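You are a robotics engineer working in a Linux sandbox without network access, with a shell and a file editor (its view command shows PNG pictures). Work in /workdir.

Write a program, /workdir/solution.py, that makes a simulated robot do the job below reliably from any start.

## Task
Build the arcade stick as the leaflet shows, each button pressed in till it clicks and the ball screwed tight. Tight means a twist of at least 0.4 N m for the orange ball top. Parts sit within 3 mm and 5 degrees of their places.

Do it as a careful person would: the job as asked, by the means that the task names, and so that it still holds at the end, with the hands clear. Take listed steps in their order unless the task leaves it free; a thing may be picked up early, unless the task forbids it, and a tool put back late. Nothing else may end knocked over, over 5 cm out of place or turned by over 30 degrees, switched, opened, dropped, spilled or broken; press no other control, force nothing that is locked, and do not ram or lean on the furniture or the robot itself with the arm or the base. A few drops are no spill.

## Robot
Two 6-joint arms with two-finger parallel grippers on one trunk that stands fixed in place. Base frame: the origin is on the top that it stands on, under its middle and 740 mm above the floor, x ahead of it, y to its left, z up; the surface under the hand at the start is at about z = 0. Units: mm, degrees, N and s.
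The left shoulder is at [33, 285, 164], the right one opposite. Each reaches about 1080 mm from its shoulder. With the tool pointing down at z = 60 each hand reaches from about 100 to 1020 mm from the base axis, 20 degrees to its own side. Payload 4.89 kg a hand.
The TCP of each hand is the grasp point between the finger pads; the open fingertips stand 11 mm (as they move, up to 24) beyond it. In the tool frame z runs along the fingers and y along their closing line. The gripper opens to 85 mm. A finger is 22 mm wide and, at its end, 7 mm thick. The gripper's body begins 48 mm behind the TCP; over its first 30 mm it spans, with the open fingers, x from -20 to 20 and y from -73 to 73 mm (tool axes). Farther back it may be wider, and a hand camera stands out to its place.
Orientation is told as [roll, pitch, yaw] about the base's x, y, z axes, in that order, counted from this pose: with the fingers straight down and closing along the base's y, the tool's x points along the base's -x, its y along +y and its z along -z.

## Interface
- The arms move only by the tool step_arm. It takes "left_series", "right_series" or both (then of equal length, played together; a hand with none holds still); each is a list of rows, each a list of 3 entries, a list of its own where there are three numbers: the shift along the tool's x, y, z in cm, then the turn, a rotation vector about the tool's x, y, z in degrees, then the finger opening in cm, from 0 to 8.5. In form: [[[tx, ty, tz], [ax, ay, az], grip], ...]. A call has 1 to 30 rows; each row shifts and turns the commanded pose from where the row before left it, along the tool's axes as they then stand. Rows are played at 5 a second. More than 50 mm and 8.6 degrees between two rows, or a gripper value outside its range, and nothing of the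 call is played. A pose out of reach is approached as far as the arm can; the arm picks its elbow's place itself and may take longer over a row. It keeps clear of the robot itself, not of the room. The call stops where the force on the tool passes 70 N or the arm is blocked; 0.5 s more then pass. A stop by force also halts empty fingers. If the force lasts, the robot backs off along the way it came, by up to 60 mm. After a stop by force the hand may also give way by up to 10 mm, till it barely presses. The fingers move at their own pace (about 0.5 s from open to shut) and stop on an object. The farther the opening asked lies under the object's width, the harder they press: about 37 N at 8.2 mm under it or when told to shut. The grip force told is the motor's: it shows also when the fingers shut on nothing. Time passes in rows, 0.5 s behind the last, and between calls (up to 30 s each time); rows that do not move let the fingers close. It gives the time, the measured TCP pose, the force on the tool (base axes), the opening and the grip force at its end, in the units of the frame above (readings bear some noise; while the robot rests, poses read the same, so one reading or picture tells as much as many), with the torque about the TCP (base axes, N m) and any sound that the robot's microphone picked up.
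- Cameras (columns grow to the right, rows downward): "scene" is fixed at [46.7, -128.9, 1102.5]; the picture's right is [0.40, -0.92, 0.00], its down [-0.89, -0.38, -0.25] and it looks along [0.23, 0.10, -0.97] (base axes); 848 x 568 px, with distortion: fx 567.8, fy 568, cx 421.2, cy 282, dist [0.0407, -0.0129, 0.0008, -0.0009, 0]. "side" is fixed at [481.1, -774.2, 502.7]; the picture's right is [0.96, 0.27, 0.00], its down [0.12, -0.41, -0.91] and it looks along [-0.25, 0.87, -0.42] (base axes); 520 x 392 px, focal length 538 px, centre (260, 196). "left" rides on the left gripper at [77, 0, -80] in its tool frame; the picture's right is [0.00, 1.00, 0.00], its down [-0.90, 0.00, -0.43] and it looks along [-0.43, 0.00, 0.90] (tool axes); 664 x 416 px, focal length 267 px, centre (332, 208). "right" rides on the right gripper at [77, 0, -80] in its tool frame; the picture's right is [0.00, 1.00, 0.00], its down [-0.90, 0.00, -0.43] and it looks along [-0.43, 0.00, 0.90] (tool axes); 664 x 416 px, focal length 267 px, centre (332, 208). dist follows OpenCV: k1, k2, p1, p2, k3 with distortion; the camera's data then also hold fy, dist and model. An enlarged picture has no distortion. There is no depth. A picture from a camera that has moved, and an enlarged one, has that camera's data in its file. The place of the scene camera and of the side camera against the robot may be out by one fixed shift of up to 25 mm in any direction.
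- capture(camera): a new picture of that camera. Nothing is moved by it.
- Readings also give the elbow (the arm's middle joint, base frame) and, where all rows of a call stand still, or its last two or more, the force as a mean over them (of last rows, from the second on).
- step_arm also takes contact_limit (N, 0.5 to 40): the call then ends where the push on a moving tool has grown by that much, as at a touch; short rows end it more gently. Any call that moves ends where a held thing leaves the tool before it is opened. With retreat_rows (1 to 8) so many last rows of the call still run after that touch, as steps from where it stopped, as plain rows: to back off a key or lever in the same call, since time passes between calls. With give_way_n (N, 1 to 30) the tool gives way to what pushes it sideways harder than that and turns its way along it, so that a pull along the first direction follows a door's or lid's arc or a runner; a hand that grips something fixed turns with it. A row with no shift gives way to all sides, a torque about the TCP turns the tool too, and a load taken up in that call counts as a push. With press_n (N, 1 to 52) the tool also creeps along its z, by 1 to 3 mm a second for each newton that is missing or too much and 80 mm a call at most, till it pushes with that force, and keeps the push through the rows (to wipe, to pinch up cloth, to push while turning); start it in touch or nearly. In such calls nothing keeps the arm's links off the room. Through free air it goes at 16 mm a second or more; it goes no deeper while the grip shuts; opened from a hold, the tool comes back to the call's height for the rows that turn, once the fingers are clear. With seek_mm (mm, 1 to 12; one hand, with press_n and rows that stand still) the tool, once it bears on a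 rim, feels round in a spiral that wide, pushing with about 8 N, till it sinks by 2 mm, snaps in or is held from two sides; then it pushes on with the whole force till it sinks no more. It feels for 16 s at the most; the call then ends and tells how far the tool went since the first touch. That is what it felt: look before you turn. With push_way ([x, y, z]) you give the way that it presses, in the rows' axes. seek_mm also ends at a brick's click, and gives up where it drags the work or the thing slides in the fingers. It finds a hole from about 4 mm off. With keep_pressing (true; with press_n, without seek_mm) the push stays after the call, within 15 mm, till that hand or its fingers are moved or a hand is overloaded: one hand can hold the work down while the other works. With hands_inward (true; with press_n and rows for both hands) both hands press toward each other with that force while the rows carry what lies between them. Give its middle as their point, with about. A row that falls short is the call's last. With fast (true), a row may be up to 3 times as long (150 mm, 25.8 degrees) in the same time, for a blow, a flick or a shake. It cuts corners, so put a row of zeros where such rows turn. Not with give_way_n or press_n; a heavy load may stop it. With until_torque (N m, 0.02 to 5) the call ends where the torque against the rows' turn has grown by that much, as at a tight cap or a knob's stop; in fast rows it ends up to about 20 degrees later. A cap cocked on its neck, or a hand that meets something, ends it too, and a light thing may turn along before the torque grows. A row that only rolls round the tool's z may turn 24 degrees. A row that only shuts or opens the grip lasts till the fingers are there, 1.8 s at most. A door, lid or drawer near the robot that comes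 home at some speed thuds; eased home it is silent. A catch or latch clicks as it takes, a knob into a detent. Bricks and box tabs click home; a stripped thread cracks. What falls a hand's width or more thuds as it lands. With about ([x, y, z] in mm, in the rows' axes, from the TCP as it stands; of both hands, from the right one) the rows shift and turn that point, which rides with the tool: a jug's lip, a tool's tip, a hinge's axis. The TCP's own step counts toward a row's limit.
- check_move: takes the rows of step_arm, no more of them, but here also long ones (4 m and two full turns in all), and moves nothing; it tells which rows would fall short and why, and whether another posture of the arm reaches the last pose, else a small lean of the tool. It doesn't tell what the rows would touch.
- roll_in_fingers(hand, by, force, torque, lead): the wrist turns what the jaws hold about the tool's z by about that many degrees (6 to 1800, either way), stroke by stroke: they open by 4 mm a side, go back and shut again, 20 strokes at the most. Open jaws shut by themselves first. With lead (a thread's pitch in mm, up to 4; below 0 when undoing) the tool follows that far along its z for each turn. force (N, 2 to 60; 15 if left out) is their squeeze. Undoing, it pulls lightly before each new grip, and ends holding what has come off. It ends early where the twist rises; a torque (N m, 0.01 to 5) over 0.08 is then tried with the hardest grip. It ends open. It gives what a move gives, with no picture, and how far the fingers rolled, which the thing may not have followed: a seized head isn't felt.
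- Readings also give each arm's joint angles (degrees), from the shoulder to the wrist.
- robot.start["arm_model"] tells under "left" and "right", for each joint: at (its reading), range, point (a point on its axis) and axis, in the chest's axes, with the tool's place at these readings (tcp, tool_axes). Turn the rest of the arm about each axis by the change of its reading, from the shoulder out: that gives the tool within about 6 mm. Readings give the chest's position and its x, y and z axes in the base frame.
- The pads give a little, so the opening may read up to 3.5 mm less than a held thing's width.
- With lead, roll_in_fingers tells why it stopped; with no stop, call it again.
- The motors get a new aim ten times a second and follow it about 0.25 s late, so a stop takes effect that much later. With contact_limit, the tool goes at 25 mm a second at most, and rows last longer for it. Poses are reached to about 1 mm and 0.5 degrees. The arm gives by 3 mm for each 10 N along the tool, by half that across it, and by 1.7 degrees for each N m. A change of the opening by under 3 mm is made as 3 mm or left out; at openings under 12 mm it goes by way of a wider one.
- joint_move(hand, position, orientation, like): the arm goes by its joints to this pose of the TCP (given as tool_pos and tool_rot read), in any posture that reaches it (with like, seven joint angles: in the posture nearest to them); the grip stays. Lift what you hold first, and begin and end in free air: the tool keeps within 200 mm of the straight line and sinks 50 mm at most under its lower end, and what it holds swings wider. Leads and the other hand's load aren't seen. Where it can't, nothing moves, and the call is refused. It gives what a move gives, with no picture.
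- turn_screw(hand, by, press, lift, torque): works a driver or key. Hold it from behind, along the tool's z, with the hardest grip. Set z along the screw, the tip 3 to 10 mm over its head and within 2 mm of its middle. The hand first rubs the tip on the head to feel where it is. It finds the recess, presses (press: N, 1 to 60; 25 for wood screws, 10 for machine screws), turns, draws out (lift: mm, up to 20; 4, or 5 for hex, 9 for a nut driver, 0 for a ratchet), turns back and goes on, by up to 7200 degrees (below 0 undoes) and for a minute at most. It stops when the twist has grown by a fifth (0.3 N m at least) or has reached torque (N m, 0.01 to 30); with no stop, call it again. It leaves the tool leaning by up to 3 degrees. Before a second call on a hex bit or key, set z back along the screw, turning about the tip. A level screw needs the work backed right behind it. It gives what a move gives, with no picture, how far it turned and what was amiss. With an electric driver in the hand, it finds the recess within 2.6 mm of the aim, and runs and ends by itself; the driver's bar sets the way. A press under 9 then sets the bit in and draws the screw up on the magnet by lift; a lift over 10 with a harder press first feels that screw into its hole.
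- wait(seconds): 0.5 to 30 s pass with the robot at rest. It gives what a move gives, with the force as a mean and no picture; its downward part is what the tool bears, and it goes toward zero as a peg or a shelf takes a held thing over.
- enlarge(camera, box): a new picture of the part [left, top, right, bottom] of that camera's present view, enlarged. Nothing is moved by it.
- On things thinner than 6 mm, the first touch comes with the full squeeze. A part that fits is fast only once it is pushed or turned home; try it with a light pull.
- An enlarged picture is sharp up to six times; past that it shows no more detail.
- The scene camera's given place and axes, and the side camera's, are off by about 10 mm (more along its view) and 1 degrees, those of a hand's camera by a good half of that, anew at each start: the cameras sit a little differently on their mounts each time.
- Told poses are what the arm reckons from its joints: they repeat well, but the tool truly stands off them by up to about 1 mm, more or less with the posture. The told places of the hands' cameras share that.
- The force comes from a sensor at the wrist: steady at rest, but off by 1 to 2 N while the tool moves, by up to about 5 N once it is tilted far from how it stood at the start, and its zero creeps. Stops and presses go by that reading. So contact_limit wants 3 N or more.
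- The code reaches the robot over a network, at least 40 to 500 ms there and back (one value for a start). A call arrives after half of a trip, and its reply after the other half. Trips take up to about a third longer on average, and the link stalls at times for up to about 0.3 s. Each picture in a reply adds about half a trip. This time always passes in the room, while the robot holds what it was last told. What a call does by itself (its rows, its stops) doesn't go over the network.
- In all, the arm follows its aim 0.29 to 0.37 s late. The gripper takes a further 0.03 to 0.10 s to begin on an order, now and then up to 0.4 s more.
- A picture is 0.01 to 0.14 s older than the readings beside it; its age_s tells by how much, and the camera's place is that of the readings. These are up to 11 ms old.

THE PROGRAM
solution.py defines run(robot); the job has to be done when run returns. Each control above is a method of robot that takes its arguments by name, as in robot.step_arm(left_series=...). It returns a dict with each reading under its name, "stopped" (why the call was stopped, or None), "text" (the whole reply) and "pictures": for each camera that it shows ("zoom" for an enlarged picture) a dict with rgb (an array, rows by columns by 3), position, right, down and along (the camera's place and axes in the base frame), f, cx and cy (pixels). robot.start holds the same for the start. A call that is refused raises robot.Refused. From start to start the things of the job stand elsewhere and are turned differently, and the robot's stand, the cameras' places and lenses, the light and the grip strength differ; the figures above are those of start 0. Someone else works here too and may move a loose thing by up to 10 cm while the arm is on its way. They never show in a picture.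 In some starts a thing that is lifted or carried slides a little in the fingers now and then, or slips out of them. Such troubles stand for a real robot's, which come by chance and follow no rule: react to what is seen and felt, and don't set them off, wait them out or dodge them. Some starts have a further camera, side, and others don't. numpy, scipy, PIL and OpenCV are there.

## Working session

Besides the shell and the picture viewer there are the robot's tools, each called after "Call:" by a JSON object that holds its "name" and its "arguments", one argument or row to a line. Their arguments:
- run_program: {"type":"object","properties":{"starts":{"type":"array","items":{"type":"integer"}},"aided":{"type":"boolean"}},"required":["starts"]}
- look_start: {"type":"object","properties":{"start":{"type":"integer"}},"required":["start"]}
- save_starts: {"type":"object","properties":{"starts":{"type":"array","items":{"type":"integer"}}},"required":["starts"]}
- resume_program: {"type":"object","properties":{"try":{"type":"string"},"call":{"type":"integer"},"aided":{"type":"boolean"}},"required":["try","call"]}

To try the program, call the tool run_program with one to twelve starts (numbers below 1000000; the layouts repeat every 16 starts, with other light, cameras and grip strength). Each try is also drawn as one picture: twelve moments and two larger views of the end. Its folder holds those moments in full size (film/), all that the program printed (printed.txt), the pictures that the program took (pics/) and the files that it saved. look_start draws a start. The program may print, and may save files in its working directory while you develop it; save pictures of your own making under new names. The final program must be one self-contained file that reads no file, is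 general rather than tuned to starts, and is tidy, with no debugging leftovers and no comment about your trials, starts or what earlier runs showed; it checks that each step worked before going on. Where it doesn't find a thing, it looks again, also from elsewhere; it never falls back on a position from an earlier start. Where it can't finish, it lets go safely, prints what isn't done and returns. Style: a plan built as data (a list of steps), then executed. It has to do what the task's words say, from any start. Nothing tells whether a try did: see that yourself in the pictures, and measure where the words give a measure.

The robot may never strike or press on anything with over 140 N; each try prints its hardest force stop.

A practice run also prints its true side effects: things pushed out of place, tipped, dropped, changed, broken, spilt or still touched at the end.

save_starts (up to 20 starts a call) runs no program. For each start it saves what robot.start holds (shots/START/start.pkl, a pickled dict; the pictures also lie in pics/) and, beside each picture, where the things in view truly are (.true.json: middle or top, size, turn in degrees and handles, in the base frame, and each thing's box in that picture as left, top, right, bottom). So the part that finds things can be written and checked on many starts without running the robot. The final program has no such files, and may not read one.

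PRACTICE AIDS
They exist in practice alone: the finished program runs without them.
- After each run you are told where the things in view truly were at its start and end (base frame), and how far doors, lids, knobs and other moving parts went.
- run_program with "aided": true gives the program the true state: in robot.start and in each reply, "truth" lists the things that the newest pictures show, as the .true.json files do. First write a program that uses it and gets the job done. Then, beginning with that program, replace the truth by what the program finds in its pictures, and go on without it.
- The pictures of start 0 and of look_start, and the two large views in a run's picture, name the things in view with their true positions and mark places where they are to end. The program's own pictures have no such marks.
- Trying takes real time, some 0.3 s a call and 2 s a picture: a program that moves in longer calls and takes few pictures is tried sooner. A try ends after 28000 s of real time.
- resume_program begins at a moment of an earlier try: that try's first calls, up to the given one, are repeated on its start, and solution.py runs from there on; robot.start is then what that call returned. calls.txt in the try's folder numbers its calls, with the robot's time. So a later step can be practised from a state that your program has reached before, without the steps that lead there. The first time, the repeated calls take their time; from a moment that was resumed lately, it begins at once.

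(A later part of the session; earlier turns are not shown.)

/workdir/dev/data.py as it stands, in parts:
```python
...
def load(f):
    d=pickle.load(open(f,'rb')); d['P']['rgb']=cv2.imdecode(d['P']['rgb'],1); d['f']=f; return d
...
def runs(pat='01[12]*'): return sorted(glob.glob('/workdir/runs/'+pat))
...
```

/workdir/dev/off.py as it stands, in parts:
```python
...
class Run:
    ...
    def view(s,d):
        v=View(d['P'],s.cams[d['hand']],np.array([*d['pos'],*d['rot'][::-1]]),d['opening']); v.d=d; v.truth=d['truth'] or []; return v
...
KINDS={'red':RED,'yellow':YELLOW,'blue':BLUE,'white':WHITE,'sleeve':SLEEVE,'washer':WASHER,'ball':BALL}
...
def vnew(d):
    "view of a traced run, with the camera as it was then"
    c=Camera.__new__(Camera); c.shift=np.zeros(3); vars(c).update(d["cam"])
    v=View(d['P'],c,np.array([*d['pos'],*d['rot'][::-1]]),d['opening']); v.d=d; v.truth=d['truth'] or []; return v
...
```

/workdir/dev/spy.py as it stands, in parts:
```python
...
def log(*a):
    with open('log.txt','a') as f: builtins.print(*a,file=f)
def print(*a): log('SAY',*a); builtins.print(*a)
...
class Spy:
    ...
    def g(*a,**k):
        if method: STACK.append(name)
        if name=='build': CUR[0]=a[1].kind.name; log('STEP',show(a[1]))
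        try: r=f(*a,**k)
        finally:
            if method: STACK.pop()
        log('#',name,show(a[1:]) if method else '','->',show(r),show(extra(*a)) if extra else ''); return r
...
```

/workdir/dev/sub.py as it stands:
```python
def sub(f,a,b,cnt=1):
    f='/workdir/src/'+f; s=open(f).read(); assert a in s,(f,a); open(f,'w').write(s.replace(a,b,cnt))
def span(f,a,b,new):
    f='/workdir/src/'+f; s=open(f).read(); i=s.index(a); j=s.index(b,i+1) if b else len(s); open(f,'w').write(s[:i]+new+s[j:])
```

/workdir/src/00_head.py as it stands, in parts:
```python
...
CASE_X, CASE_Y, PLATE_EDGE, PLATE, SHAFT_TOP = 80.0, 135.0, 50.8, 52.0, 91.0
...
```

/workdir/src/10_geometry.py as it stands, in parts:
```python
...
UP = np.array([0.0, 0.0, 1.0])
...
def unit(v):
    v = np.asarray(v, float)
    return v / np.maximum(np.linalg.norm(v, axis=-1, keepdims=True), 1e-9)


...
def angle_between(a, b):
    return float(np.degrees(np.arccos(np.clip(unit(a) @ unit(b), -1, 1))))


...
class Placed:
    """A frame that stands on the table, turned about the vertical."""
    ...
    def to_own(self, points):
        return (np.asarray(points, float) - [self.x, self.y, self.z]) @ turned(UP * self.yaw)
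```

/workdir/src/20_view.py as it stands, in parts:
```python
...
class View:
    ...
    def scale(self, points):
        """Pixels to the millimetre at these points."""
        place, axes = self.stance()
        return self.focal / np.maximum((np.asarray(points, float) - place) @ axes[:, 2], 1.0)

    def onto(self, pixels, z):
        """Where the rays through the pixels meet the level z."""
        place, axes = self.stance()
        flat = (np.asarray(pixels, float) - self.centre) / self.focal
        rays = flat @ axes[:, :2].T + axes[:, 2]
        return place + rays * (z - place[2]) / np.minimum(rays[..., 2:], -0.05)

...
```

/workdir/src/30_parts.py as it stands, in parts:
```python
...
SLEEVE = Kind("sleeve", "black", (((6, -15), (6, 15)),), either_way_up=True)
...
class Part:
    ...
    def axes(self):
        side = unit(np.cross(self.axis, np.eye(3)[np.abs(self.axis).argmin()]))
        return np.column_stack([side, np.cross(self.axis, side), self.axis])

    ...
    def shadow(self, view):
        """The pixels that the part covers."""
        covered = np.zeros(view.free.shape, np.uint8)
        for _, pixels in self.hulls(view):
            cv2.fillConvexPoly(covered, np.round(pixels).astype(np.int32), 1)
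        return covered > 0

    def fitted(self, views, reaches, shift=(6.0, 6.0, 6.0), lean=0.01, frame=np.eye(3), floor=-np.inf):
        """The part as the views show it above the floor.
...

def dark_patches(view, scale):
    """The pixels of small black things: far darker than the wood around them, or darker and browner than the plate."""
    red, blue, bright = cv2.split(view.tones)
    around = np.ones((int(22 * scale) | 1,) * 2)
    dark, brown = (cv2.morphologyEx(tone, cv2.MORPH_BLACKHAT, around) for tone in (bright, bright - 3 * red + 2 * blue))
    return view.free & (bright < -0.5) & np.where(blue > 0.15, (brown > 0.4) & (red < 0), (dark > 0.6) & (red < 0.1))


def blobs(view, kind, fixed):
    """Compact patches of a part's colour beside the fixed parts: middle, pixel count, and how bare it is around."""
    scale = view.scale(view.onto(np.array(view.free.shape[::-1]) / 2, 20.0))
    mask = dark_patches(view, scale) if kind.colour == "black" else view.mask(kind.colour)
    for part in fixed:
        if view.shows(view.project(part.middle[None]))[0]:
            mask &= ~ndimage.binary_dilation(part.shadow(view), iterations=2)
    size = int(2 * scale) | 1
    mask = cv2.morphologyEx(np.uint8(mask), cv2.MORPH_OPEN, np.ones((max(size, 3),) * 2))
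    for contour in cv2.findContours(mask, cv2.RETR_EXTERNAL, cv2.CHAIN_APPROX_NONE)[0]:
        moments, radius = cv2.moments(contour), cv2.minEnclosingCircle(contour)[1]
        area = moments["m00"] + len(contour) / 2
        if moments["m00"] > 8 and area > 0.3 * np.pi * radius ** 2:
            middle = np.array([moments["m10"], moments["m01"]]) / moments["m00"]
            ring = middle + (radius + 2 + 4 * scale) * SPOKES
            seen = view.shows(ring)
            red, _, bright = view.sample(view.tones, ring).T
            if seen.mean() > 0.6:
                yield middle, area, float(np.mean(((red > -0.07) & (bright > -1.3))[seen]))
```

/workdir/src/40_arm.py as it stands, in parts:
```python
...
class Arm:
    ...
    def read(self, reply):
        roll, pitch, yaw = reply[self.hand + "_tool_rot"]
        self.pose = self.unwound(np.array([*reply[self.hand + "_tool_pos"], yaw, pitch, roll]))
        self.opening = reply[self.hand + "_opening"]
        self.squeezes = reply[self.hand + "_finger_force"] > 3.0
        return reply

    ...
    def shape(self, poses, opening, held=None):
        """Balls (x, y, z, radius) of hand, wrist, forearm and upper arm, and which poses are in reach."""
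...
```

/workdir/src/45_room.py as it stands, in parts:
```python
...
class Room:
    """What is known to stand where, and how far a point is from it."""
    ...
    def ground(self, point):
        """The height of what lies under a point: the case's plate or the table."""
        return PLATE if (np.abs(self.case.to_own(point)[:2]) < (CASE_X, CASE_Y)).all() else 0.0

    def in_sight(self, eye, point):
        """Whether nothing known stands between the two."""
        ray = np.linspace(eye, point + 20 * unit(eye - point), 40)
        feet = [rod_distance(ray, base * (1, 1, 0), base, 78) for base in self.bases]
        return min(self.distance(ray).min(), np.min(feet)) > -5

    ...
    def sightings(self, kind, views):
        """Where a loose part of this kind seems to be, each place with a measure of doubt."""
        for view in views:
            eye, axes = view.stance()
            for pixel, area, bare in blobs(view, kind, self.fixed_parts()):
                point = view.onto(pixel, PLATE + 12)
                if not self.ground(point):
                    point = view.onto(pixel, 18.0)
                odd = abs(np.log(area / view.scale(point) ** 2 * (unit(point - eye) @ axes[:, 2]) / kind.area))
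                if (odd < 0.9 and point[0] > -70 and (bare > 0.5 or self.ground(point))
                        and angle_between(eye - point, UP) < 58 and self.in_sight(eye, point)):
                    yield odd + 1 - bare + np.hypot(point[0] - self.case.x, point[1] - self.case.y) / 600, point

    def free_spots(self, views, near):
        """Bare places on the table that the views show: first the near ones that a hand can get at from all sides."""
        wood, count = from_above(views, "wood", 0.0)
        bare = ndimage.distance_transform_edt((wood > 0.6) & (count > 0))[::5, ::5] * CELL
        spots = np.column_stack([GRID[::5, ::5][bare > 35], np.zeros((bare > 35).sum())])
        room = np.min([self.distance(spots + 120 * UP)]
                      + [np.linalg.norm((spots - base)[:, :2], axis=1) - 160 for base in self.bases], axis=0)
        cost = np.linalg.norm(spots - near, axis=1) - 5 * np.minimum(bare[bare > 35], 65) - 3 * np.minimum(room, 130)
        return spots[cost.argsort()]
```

View /tmp/a.png

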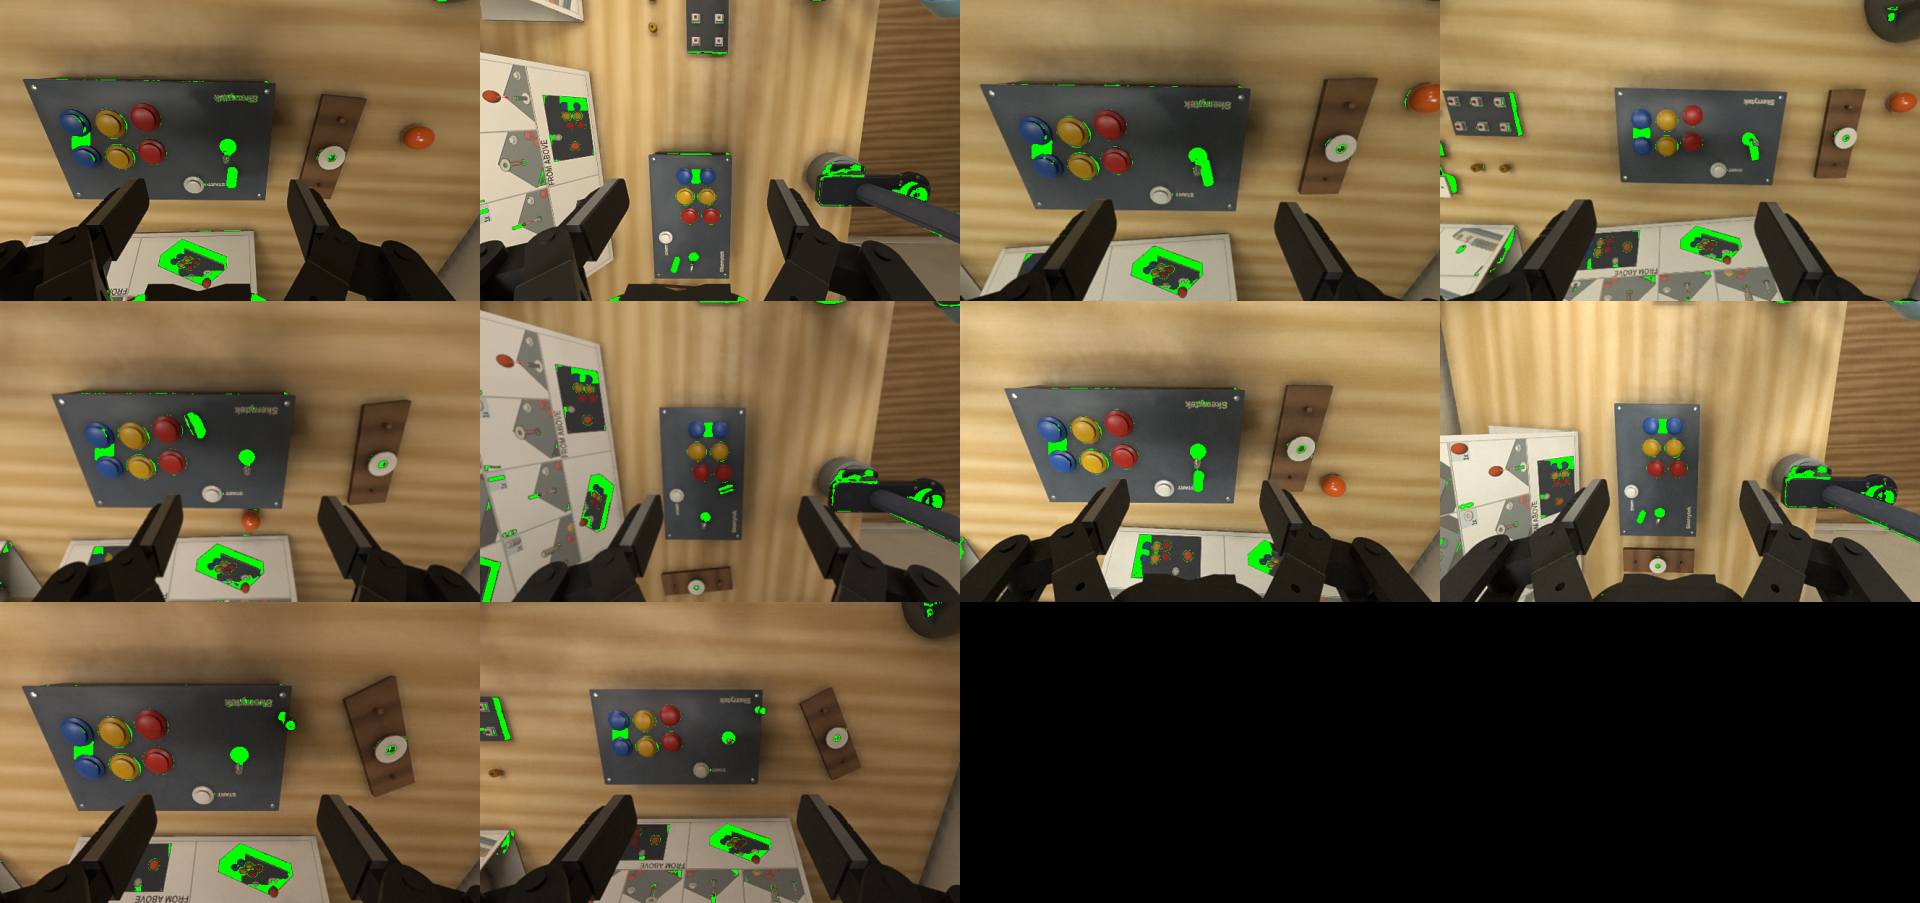

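```bash
cd /workdir && python3 - <<'E'
exec(open('dev/sub.py').read())
span('30_parts.py','def dark_patches(','def blobs(','''def dark_patches(view, scale):
    """The pixels of small black things: far darker than the wood around them, or darker and browner than the plate."""
    red, blue, bright = cv2.split(view.tones)
    plain = (np.abs(red + 0.05) < 0.3) & (blue > -0.25) & (blue < 0.6)
    dark, brown = (cv2.morphologyEx(np.where(plain, tone, -9), cv2.MORPH_BLACKHAT, np.ones((int(22 * scale) | 1,) * 2))
                   for tone in (bright, bright - 3 * red + 2 * blue))
    return view.free & plain & (bright < -0.5) & ((dark > 0.6) | (brown > 0.4) & (blue > 0.15))


''')
span('45_room.py','                point = view.onto(pixel, PLATE + 12)','    def free_spots(','''                point = view.onto(pixel, PLATE + 12)
                on_case = bool(self.ground(point))
                point = point if on_case else view.onto(pixel, 18.0)
                odd = abs(np.log(area / view.scale(point) ** 2 * (unit(point - eye) @ axes[:, 2]) / kind.area))
                away = np.hypot(point[0] - self.case.x, point[1] - self.case.y)
                if (odd < 0.9 and point[0] > -70 and (bare > 0.5 or self.ground(point))
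                        and angle_between(eye - point, UP) < 58 and self.in_sight(eye, point)):
                    yield odd + (-0.3 if on_case else 1 - bare + away / 600), point

''')
sub('45_room.py','''each place with a measure of doubt."""''','''each place with a measure of doubt.

        A part that lies on the case would be in the way, so it comes first.
        """''')
E
python3 /tmp/t6.py | cut -c1-200
cat > /tmp/t7.py <<'E'
exec(open('/workdir/dev/off.py').read())
import re
from multiprocessing import Pool
class A: base=np.array([60,420,164.]); pose=np.zeros(6)
class B: base=np.array([60,-420,164.]); pose=np.zeros(6)
K={k.name:k for k in KINDS.values()}
def f(r):
    L=open(r+'/log.txt').read()
    if 'is built' not in L: return ''
    room=Room([A,B]); room.leaflets=[Placed(*map(float,m)) for m in re.findall(r'<(\S+) (\S+) (\S+)>',re.search('learn_room.*',L)[0])]
    head,*steps=L.split('STEP '); sv=[vnew(load(f'{r}/p{int(n):04d}.pkl')) for n in re.findall(r'\n  (\d+) pic . surveyW',head)]
    cam=vnew(load(f"{r}/p{int(re.search(r'(\d+) pic r inspectW',L)[1]):04d}.pkl")).camera
    for v in sv: v.camera=cam
    c=room.case=Placed(*map(float,re.findall(r'fit_case  -> <(\S+) (\S+) (\S+)>',head)[-1])); room.far_wall,room.left_wall=c.x+435,c.y+560
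    out=[]; rec=[]
    for st in steps:
        m=re.match(r'(.*?)\((.*?)\)',st); k=K[m[1]]
        tp=np.array(re.findall(r'# pick <.*?\[(.*?)\]',st)[0].split(),float)
        if k.colour in('white','black','orange') or len(room.fitted) in(1,3,5):
            S=sorted(room.sightings(k,sv+rec),key=lambda s:s[0]); g=[i for i,(d,p) in enumerate(S) if np.hypot(*(p-tp)[:2])<25]
            onc=[(round(float(d),1),*np.round(c.to_own(p)[:2]).astype(int).tolist()) for d,p in S if p[2]>50]
            if onc or k is SLEEVE: out.append(f"{k.name[:6]} n{len(g)} rank{g[:1]} {onc[:2] or ''}")
        room.fitted.append((k,tuple(map(float,m[2].split(',')))))
        rec=[vnew(load(f'{r}/p{int(n):04d}.pkl')) for n in re.findall(r'\n  (\d+) pic . (?:at_seatW|inspectW)',st)][-4:]
    return r[-3:]+' '+'; '.join(out)
with Pool(2) as P: print(*P.map(f,runs('034*')+runs('025*')),sep='\n')
E
python3 /tmp/t7.py | cut -c1-200
```

```text
108 a:0.1 a:-0.1 s:- s:0.1 s:-0.3 s:- s:-0.3 s:-0.2 s:0.2 s:- false 35 [(-0.3, 367, 118, 64), (-0.3, 368, 118, 64), (-0.2, 369, 119, 64), (-0.2, 370, 114, 64), (-0.1, 370, 116, 64)]
32 a:-0.2 a:- s:-0.2 s:-0.1 s:-0.2 s:- s:-0.2 s:- s:- s:- false 40 [(-0.2, 286, -10, 64), (-0.2, 369, 118, 64), (-0.1, 369, 122, 64), (-0.1, 370, 127, 64), (-0.1, 371, 114, 64)]
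33 a:-0.0 a:0.4 s:0.2 s:- s:-0.0 s:- s:-0.2 s:0.1 s:0.1 s:- false 27 [(-0.1, 226, 102, 64), (-0.0, 230, 90, 64), (-0.0, 288, -113, 64), (0.0, 367, 19, 64), (0.1, 368, 15, 64)]
34 a:0.1 a:-0.1 s:- s:-0.0 s:-0.1 s:- s:0.0 s:-0.3 s:0.1 s:- false 28 [(-0.2, 232, 95, 64), (-0.1, 227, 94, 64), (-0.0, 368, 21, 64), (0.1, 228, 63, 64), (0.1, 369, 18, 64)]
41 a:- a:- s:-0.3 s:- s:0.0 s:- s:- s:- s:- s:- false 40 [(-0.3, 368, 17, 64), (-0.2, 368, 18, 64), (-0.2, 368, 21, 64), (-0.1, 228, 96, 64), (-0.1, 288, -110, 64)]
100 sleeve n4 rank[5] [(-0.3, -72, 99), (-0.1, 64, 33)]; washer n7 rank[2] [(-0.3, -32, 30), (0.2, -65, -40)]
101 white  n2 rank[6] [(-0.2, -56, -62), (0.2, -72, -122)]; sleeve n4 rank[5] [(-0.1, 65, 32), (-0.1, 70, 32)]
102 white  n4 rank[1] [(0.1, -11, -79)]; sleeve n4 rank[3] [(-0.1, 65, 35), (-0.1, 70, 41)]; washer n7 rank[0] [(0.5, -9, 33)]
103 sleeve n6 rank[4] [(-0.3, 70, 41), (-0.3, 64, 34)]
104 white  n1 rank[3] [(0.5, -59, -55), (0.6, -74, -122)]; sleeve n4 rank[3] [(-0.3, 65, 34), (0.2, -72, 108)]; washer n6 rank[2] [(0.2, -29, 25), (0.2, -65, -47)]
105 sleeve n5 rank[2] [(0.0, -8, -94), (0.3, -13, -89)]; washer n5 rank[1] [(-0.2, -29, 31)]
106 sleeve n5 rank[0] [(0.4, -12, -90)]
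107 white  n3 rank[3] [(0.1, -65, 87)]; sleeve n5 rank[4] [(-0.2, 65, 34), (0.1, 70, 33)]; washer n5 rank[2] [(-0.1, -63, -47), (0.2, -38, 31)]

109 white  n4 rank[3] [(0.4, -21, 23)]; sleeve n4 rank[4] [(-0.3, 71, 32), (-0.1, 65, 35)]; washer n6 rank[1] [(0.1, -21, 23)]
110 sleeve n3 rank[2] [(-0.3, 70, 40), (-0.2, 65, 34)]
111 sleeve n3 rank[4] [(-0.1, 68, 36), (-0.0, 64, 34)]
t16 white  n2 rank[1] [(-0.1, -62, 90)]; sleeve n4 rank[4] [(-0.3, 70, 31), (-0.2, 65, 34)]; washer n3 rank[1] [(0.0, 4, 46)]
t17 sleeve n4 rank[3] [(-0.1, 64, 33), (0.1, -70, 108)]
t19 sleeve n5 rank[3] [(-0.0, 65, 33), (0.0, -70, 108)]
t26 sleeve n3 rank[2] [(-0.2, 64, 34), (0.3, -13, -88)]
t27 sleeve n5 rank[2] [(-0.2, 65, 35), (-0.2, 70, 41)]; washer n6 rank[1] [(-0.3, -65, -41)]
t29 sleeve n4 rank[2] [(-0.1, 64, 34), (0.2, -13, -88)]
t30 sleeve n4 rank[1] [(-0.3, 64, 34), (0.4, -13, -90)]; washer n5 rank[1] [(0.1, -66, -40)]
t31 sleeve n3 rank[4] [(-0.2, 65, 34), (0.1, 71, 40)]; washer n6 rank[1] [(0.4, -60, -43)]
```

```bash
cd /workdir && python3 - <<'E'
exec(open('dev/sub.py').read())
span('30_parts.py','def dark_patches(','def blobs(','''def dark_patches(view, scale):
    """The pixels of small black things: far darker than the wood around them, or darker and browner than the plate."""
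    red, blue, bright = cv2.split(view.tones)
    plain = (np.abs(red + 0.05) < 0.3) & (blue > -0.25) & (blue < 0.6)

    def dip(tone):
        unlettered = cv2.morphologyEx(np.where(plain, tone, -9), cv2.MORPH_OPEN, np.ones((int(8 * scale) | 1,) * 2))
        return cv2.morphologyEx(unlettered, cv2.MORPH_CLOSE, np.ones((int(22 * scale) | 1,) * 2)) - tone

    brown = (dip(bright - 3 * red + 2 * blue) > 0.35) & (blue > 0.15)
    return view.free & plain & (bright < -0.5) & ((dip(bright) > 0.55) | brown)


''')
E
python3 /tmp/t6.py | cut -c1-200; python3 /tmp/t7.py | sed -E 's/(white|washer)[^;]*;?//g' | cut -c1-100 | paste - - 
```

```text
108 a:0.1 a:-0.0 s:- s:0.1 s:-0.3 s:- s:-0.3 s:-0.2 s:0.2 s:- false 23 [(-0.3, 367, 118, 64), (-0.3, 368, 118, 64), (-0.3, 371, 114, 64), (-0.2, 369, 119, 64), (-0.1, 370, 115, 64)]
32 a:-0.2 a:- s:-0.1 s:-0.0 s:-0.2 s:- s:-0.3 s:-0.1 s:- s:- false 27 [(-0.2, 371, 114, 64), (-0.1, 368, 117, 64), (-0.1, 369, 121, 64), (-0.1, 370, 127, 64), (0.2, 361, 117, 64)]
33 a:0.0 a:-0.1 s:-0.1 s:- s:0.1 s:- s:-0.3 s:0.1 s:0.2 s:- false 24 [(-0.2, 367, 23, 64), (-0.1, 367, 18, 64), (-0.1, 368, 15, 64), (-0.0, 362, 18, 64), (0.2, 366, 20, 64)]
34 a:0.0 a:-0.1 s:- s:-0.0 s:-0.2 s:- s:0.0 s:-0.3 s:0.1 s:- false 15 [(-0.2, 369, 23, 64), (-0.1, 368, 21, 64), (-0.0, 370, 17, 64), (0.1, 363, 19, 64), (0.1, 369, 18, 64)]
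41 a:- a:- s:-0.3 s:- s:0.1 s:- s:- s:- s:- s:- false 30 [(-0.3, 227, 85, 64), (-0.3, 368, 17, 64), (-0.2, 368, 18, 64), (-0.2, 368, 22, 64), (-0.2, 370, 23, 64)]
100 sleeve n4 rank[2] [(-0.1, 64, 33), (-0.0, 70, 41)]; 	101  sleeve n3 rank[2] [(-0.3, 70, 30), (-0.1, 65, 32)]
102  sleeve n4 rank[2] [(-0.1, 70, 41), (0.0, 65, 35)]; 	103 sleeve n6 rank[2] [(-0.3, 71, 40), (-0.2, 64, 33)]
104  sleeve n4 rank[1] [(-0.3, 65, 34)]; 	105 sleeve n5 rank[2] [(-0.2, 70, 32), (-0.1, 64, 34)]; 
106 sleeve n5 rank[0] 	107  sleeve n5 rank[2] [(-0.2, 65, 34), (-0.1, 70, 31)]; 
	109  sleeve n4 rank[2] [(-0.3, 70, 31), (0.1, 65, 34)]; 
110 sleeve n3 rank[2] [(-0.2, 70, 39), (-0.1, 64, 34)]	111 sleeve n3 rank[2] [(-0.3, 70, 31), (0.0, 64, 35)]
t16  sleeve n4 rank[2] [(-0.2, 70, 31), (-0.1, 65, 34)]; 	t17 sleeve n4 rank[1] [(0.0, 64, 33)]
t19 sleeve n5 rank[1] [(0.2, 65, 34)]	t26 sleeve n3 rank[1] [(0.1, 70, 42)]
t27 sleeve n4 rank[2] [(-0.2, 70, 41), (-0.1, 65, 34)]; 	t29 sleeve n4 rank[2] [(-0.1, 64, 34), (-0.0, 70, 42)]
t30 sleeve n3 rank[2] [(-0.2, 65, 34), (0.1, 71, 32)]; 	t31 sleeve n3 rank[2] [(-0.2, 65, 34), (-0.0, 71, 40)]; 
```

```bash
cd /workdir && python3 - <<'E'
exec(open('dev/sub.py').read())
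sub('30_parts.py','''    brown = (dip(bright - 3 * red + 2 * blue) > 0.35) & (blue > 0.15)
    return view.free & plain & (bright < -0.5) & ((dip(bright) > 0.55) | brown)''','''    brown = (dip(bright - 3 * red + 2 * blue) > 0.35) & (blue > 0.15)
    return view.free & plain & (bright < -0.5) & (dip(bright) > np.where(brown, 0.05, 0.55))''')
E
python3 /tmp/t6.py | cut -c1-200; python3 /tmp/t7.py | sed -E 's/(white|washer)[^;]*;?//g' | cut -c1-100 | paste - - - - 
```

```text
108 a:0.1 a:-0.0 s:- s:0.1 s:-0.3 s:- s:-0.3 s:-0.2 s:0.2 s:- false 23 [(-0.3, 367, 118, 64), (-0.3, 368, 118, 64), (-0.3, 371, 114, 64), (-0.2, 369, 119, 64), (-0.1, 370, 115, 64)]
32 a:-0.2 a:- s:-0.1 s:-0.1 s:-0.2 s:- s:-0.3 s:- s:- s:- false 27 [(-0.2, 371, 114, 64), (-0.1, 368, 117, 64), (-0.1, 369, 121, 64), (-0.1, 370, 127, 64), (0.2, 361, 117, 64)]
33 a:0.0 a:-0.1 s:-0.1 s:- s:0.1 s:- s:-0.3 s:0.1 s:0.2 s:- false 24 [(-0.2, 367, 23, 64), (-0.1, 367, 18, 64), (-0.1, 368, 15, 64), (-0.0, 362, 18, 64), (0.2, 366, 20, 64)]
34 a:0.0 a:-0.1 s:- s:-0.0 s:-0.2 s:- s:0.0 s:-0.3 s:0.1 s:- false 15 [(-0.2, 369, 23, 64), (-0.1, 368, 21, 64), (-0.0, 370, 17, 64), (0.1, 363, 19, 64), (0.1, 369, 18, 64)]
41 a:- a:- s:-0.3 s:- s:0.1 s:- s:- s:- s:- s:- false 30 [(-0.3, 227, 85, 64), (-0.3, 368, 17, 64), (-0.2, 368, 18, 64), (-0.2, 368, 22, 64), (-0.2, 370, 23, 64)]
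100 sleeve n4 rank[2] [(-0.1, 64, 33), (-0.0, 70, 41)]; 	101  sleeve n3 rank[2] [(-0.3, 70, 30), (-0.1, 65, 32)]	102  sleeve n4 rank[2] [(-0.1, 70, 41), (0.0, 65, 35)]; 	103 sleeve n6 rank[2] [(-0.3, 71, 40), (-0.2, 64, 33)]
104  sleeve n4 rank[1] [(-0.3, 65, 34)]; 	105 sleeve n5 rank[2] [(-0.2, 70, 32), (-0.1, 64, 34)]; 	106 sleeve n5 rank[0] 	107  sleeve n5 rank[2] [(-0.2, 65, 34), (-0.1, 70, 31)]; 
	109  sleeve n4 rank[2] [(-0.3, 70, 31), (0.1, 65, 34)]; 	110 sleeve n3 rank[2] [(-0.2, 70, 39), (-0.1, 64, 34)]	111 sleeve n3 rank[2] [(-0.3, 70, 31), (0.0, 64, 35)]
t16  sleeve n4 rank[2] [(-0.2, 70, 31), (-0.1, 65, 34)]; 	t17 sleeve n4 rank[1] [(0.0, 64, 33)]	t19 sleeve n5 rank[1] [(0.2, 65, 34)]	t26 sleeve n3 rank[1] [(0.1, 70, 42)]
t27 sleeve n4 rank[2] [(-0.2, 70, 41), (-0.1, 65, 34)]; 	t29 sleeve n4 rank[2] [(-0.1, 64, 34), (-0.0, 70, 42)]	t30 sleeve n3 rank[2] [(-0.2, 65, 34), (0.1, 71, 32)]; 	t31 sleeve n3 rank[2] [(-0.2, 65, 34), (-0.0, 71, 40)]; 
```

```bash
cd /workdir && python3 - <<'E'
exec(open('dev/sub.py').read())
span('30_parts.py','def dark_patches(','    size = int(2 * scale) | 1','''def dark_patches(view, free, scale):
    """The pixels of small black things: far darker than the wood around them, or darker and browner than the plate."""
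    red, blue, bright = cv2.split(view.tones)
    plain = free & (np.abs(red + 0.05) < 0.3) & (blue > -0.25) & (blue < 0.6)

    def dip(tone):
        unlettered = cv2.morphologyEx(np.where(plain, tone, -9), cv2.MORPH_OPEN, np.ones((int(4 * scale) | 1,) * 2))
        return cv2.morphologyEx(unlettered, cv2.MORPH_CLOSE, np.ones((int(22 * scale) | 1,) * 2)) - tone

    brown = (dip(bright - 3 * red + 2 * blue) > 0.35) & (blue > 0.15)
    return plain & (bright < -0.5) & (dip(bright) > np.where(brown, 0.05, 0.55))


def blobs(view, kind, fixed):
    """Compact patches of a part's colour beside the fixed parts: middle, pixel count, and how bare it is around."""
    scale = view.scale(view.onto(np.array(view.free.shape[::-1]) / 2, 20.0))
    taken = np.any([part.shadow(view) for part in fixed], axis=0)
    free = view.free & ~ndimage.binary_dilation(taken, iterations=2)
    mask = dark_patches(view, free, scale) if kind.colour == "black" else free & view.mask(kind.colour)
''')
E
sed -i 's/; im\[dark_patches.*; ims.append/; ims.append/' /tmp/t6.py
python3 /tmp/t6.py | cut -c1-200; python3 /tmp/t7.py | sed -E 's/(white|washer)[^;]*;?//g' | cut -c1-100 | paste - - - - 
```

```text
108 a:0.1 a:-0.0 s:- s:0.1 s:-0.3 s:- s:-0.3 s:-0.2 s:0.2 s:- false 28 [(-0.1, 357, 152, 64), (0.2, 225, 204, 64), (0.6, 222, 212, 64), (0.9, 328, 339, 18), (1.0, 328, 296, 18)]
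32 a:0.4 a:- s:-0.2 s:-0.2 s:-0.1 s:- s:-0.3 s:- s:- s:- false 34 [(-0.3, 229, 179, 64), (-0.2, 229, 211, 64), (0.9, 492, 230, 18), (1.0, 244, -255, 18), (1.1, 236, -350, 18)]
33 a:0.1 a:0.4 s:0.0 s:- s:0.2 s:- s:-0.3 s:0.1 s:0.2 s:- false 22 [(-0.1, 357, 50, 64), (-0.0, 228, 78, 64), (1.1, 232, 113, 18), (1.1, 243, -355, 18), (1.2, 299, -454, 18)]
34 a:0.0 a:-0.1 s:- s:-0.0 s:-0.2 s:- s:0.0 s:-0.2 s:0.1 s:- false 17 [(0.3, 227, 82, 64), (0.5, 370, 115, 64), (1.1, 242, -356, 18), (1.2, 304, -451, 18), (1.3, 242, -452, 18)]
41 a:- a:- s:-0.3 s:- s:0.1 s:- s:- s:- s:- s:- false 26 [(1.0, 291, 286, 18), (1.1, 243, -356, 18), (1.3, 230, 114, 18), (1.3, 239, -448, 18), (1.3, 240, -452, 18)]
100 sleeve n4 rank[1] [(0.3, -68, 127), (0.4, -67, 78)]; 	101  sleeve n4 rank[0] ; 	102  sleeve n4 rank[0] ; 	103 sleeve n6 rank[1] [(0.5, -66, 103)]
104  sleeve n4 rank[3] [(-0.3, -74, 99), (-0.1, -67, 81)]; 	105 sleeve n5 rank[0] ; 	106 sleeve n5 rank[0] [(0.4, -73, 121)]	107  sleeve n6 rank[2] [(-0.3, -69, 99), (-0.0, -67, 83)]; 
	109  sleeve n4 rank[0] ; 	110 sleeve n4 rank[0] [(0.6, 70, 130)]	111 sleeve n3 rank[0] 
t16  sleeve n4 rank[2] [(-0.1, -72, 100), (0.1, -72, 75)]; 	t17 sleeve n4 rank[0] [(0.6, -73, 116)]	t19 sleeve n5 rank[1] [(0.0, -72, 105)]	t26 sleeve n3 rank[0] 
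t27 sleeve n4 rank[1] [(-0.1, -73, 117)]; 	t29 sleeve n4 rank[1] [(0.2, -72, 98)]	t30 sleeve n4 rank[1] [(-0.3, -67, 78)]; 	t31 sleeve n3 rank[0] ; 
```

```bash
cd /workdir; wc -l src/*; cat build.sh
```

```text
   26 src/00_head.py
  115 src/10_geometry.py
  184 src/20_view.py
  126 src/25_case.py
  256 src/30_parts.py
  147 src/40_arm.py
   84 src/45_room.py
   71 src/50_mover.py
  184 src/60_scout.py
  375 src/70_builder.py
   26 src/80_plan.py
 1594 total
cd /workdir; cat src/*.py "$@" > solution.py; python3 -m py_compile solution.py
```

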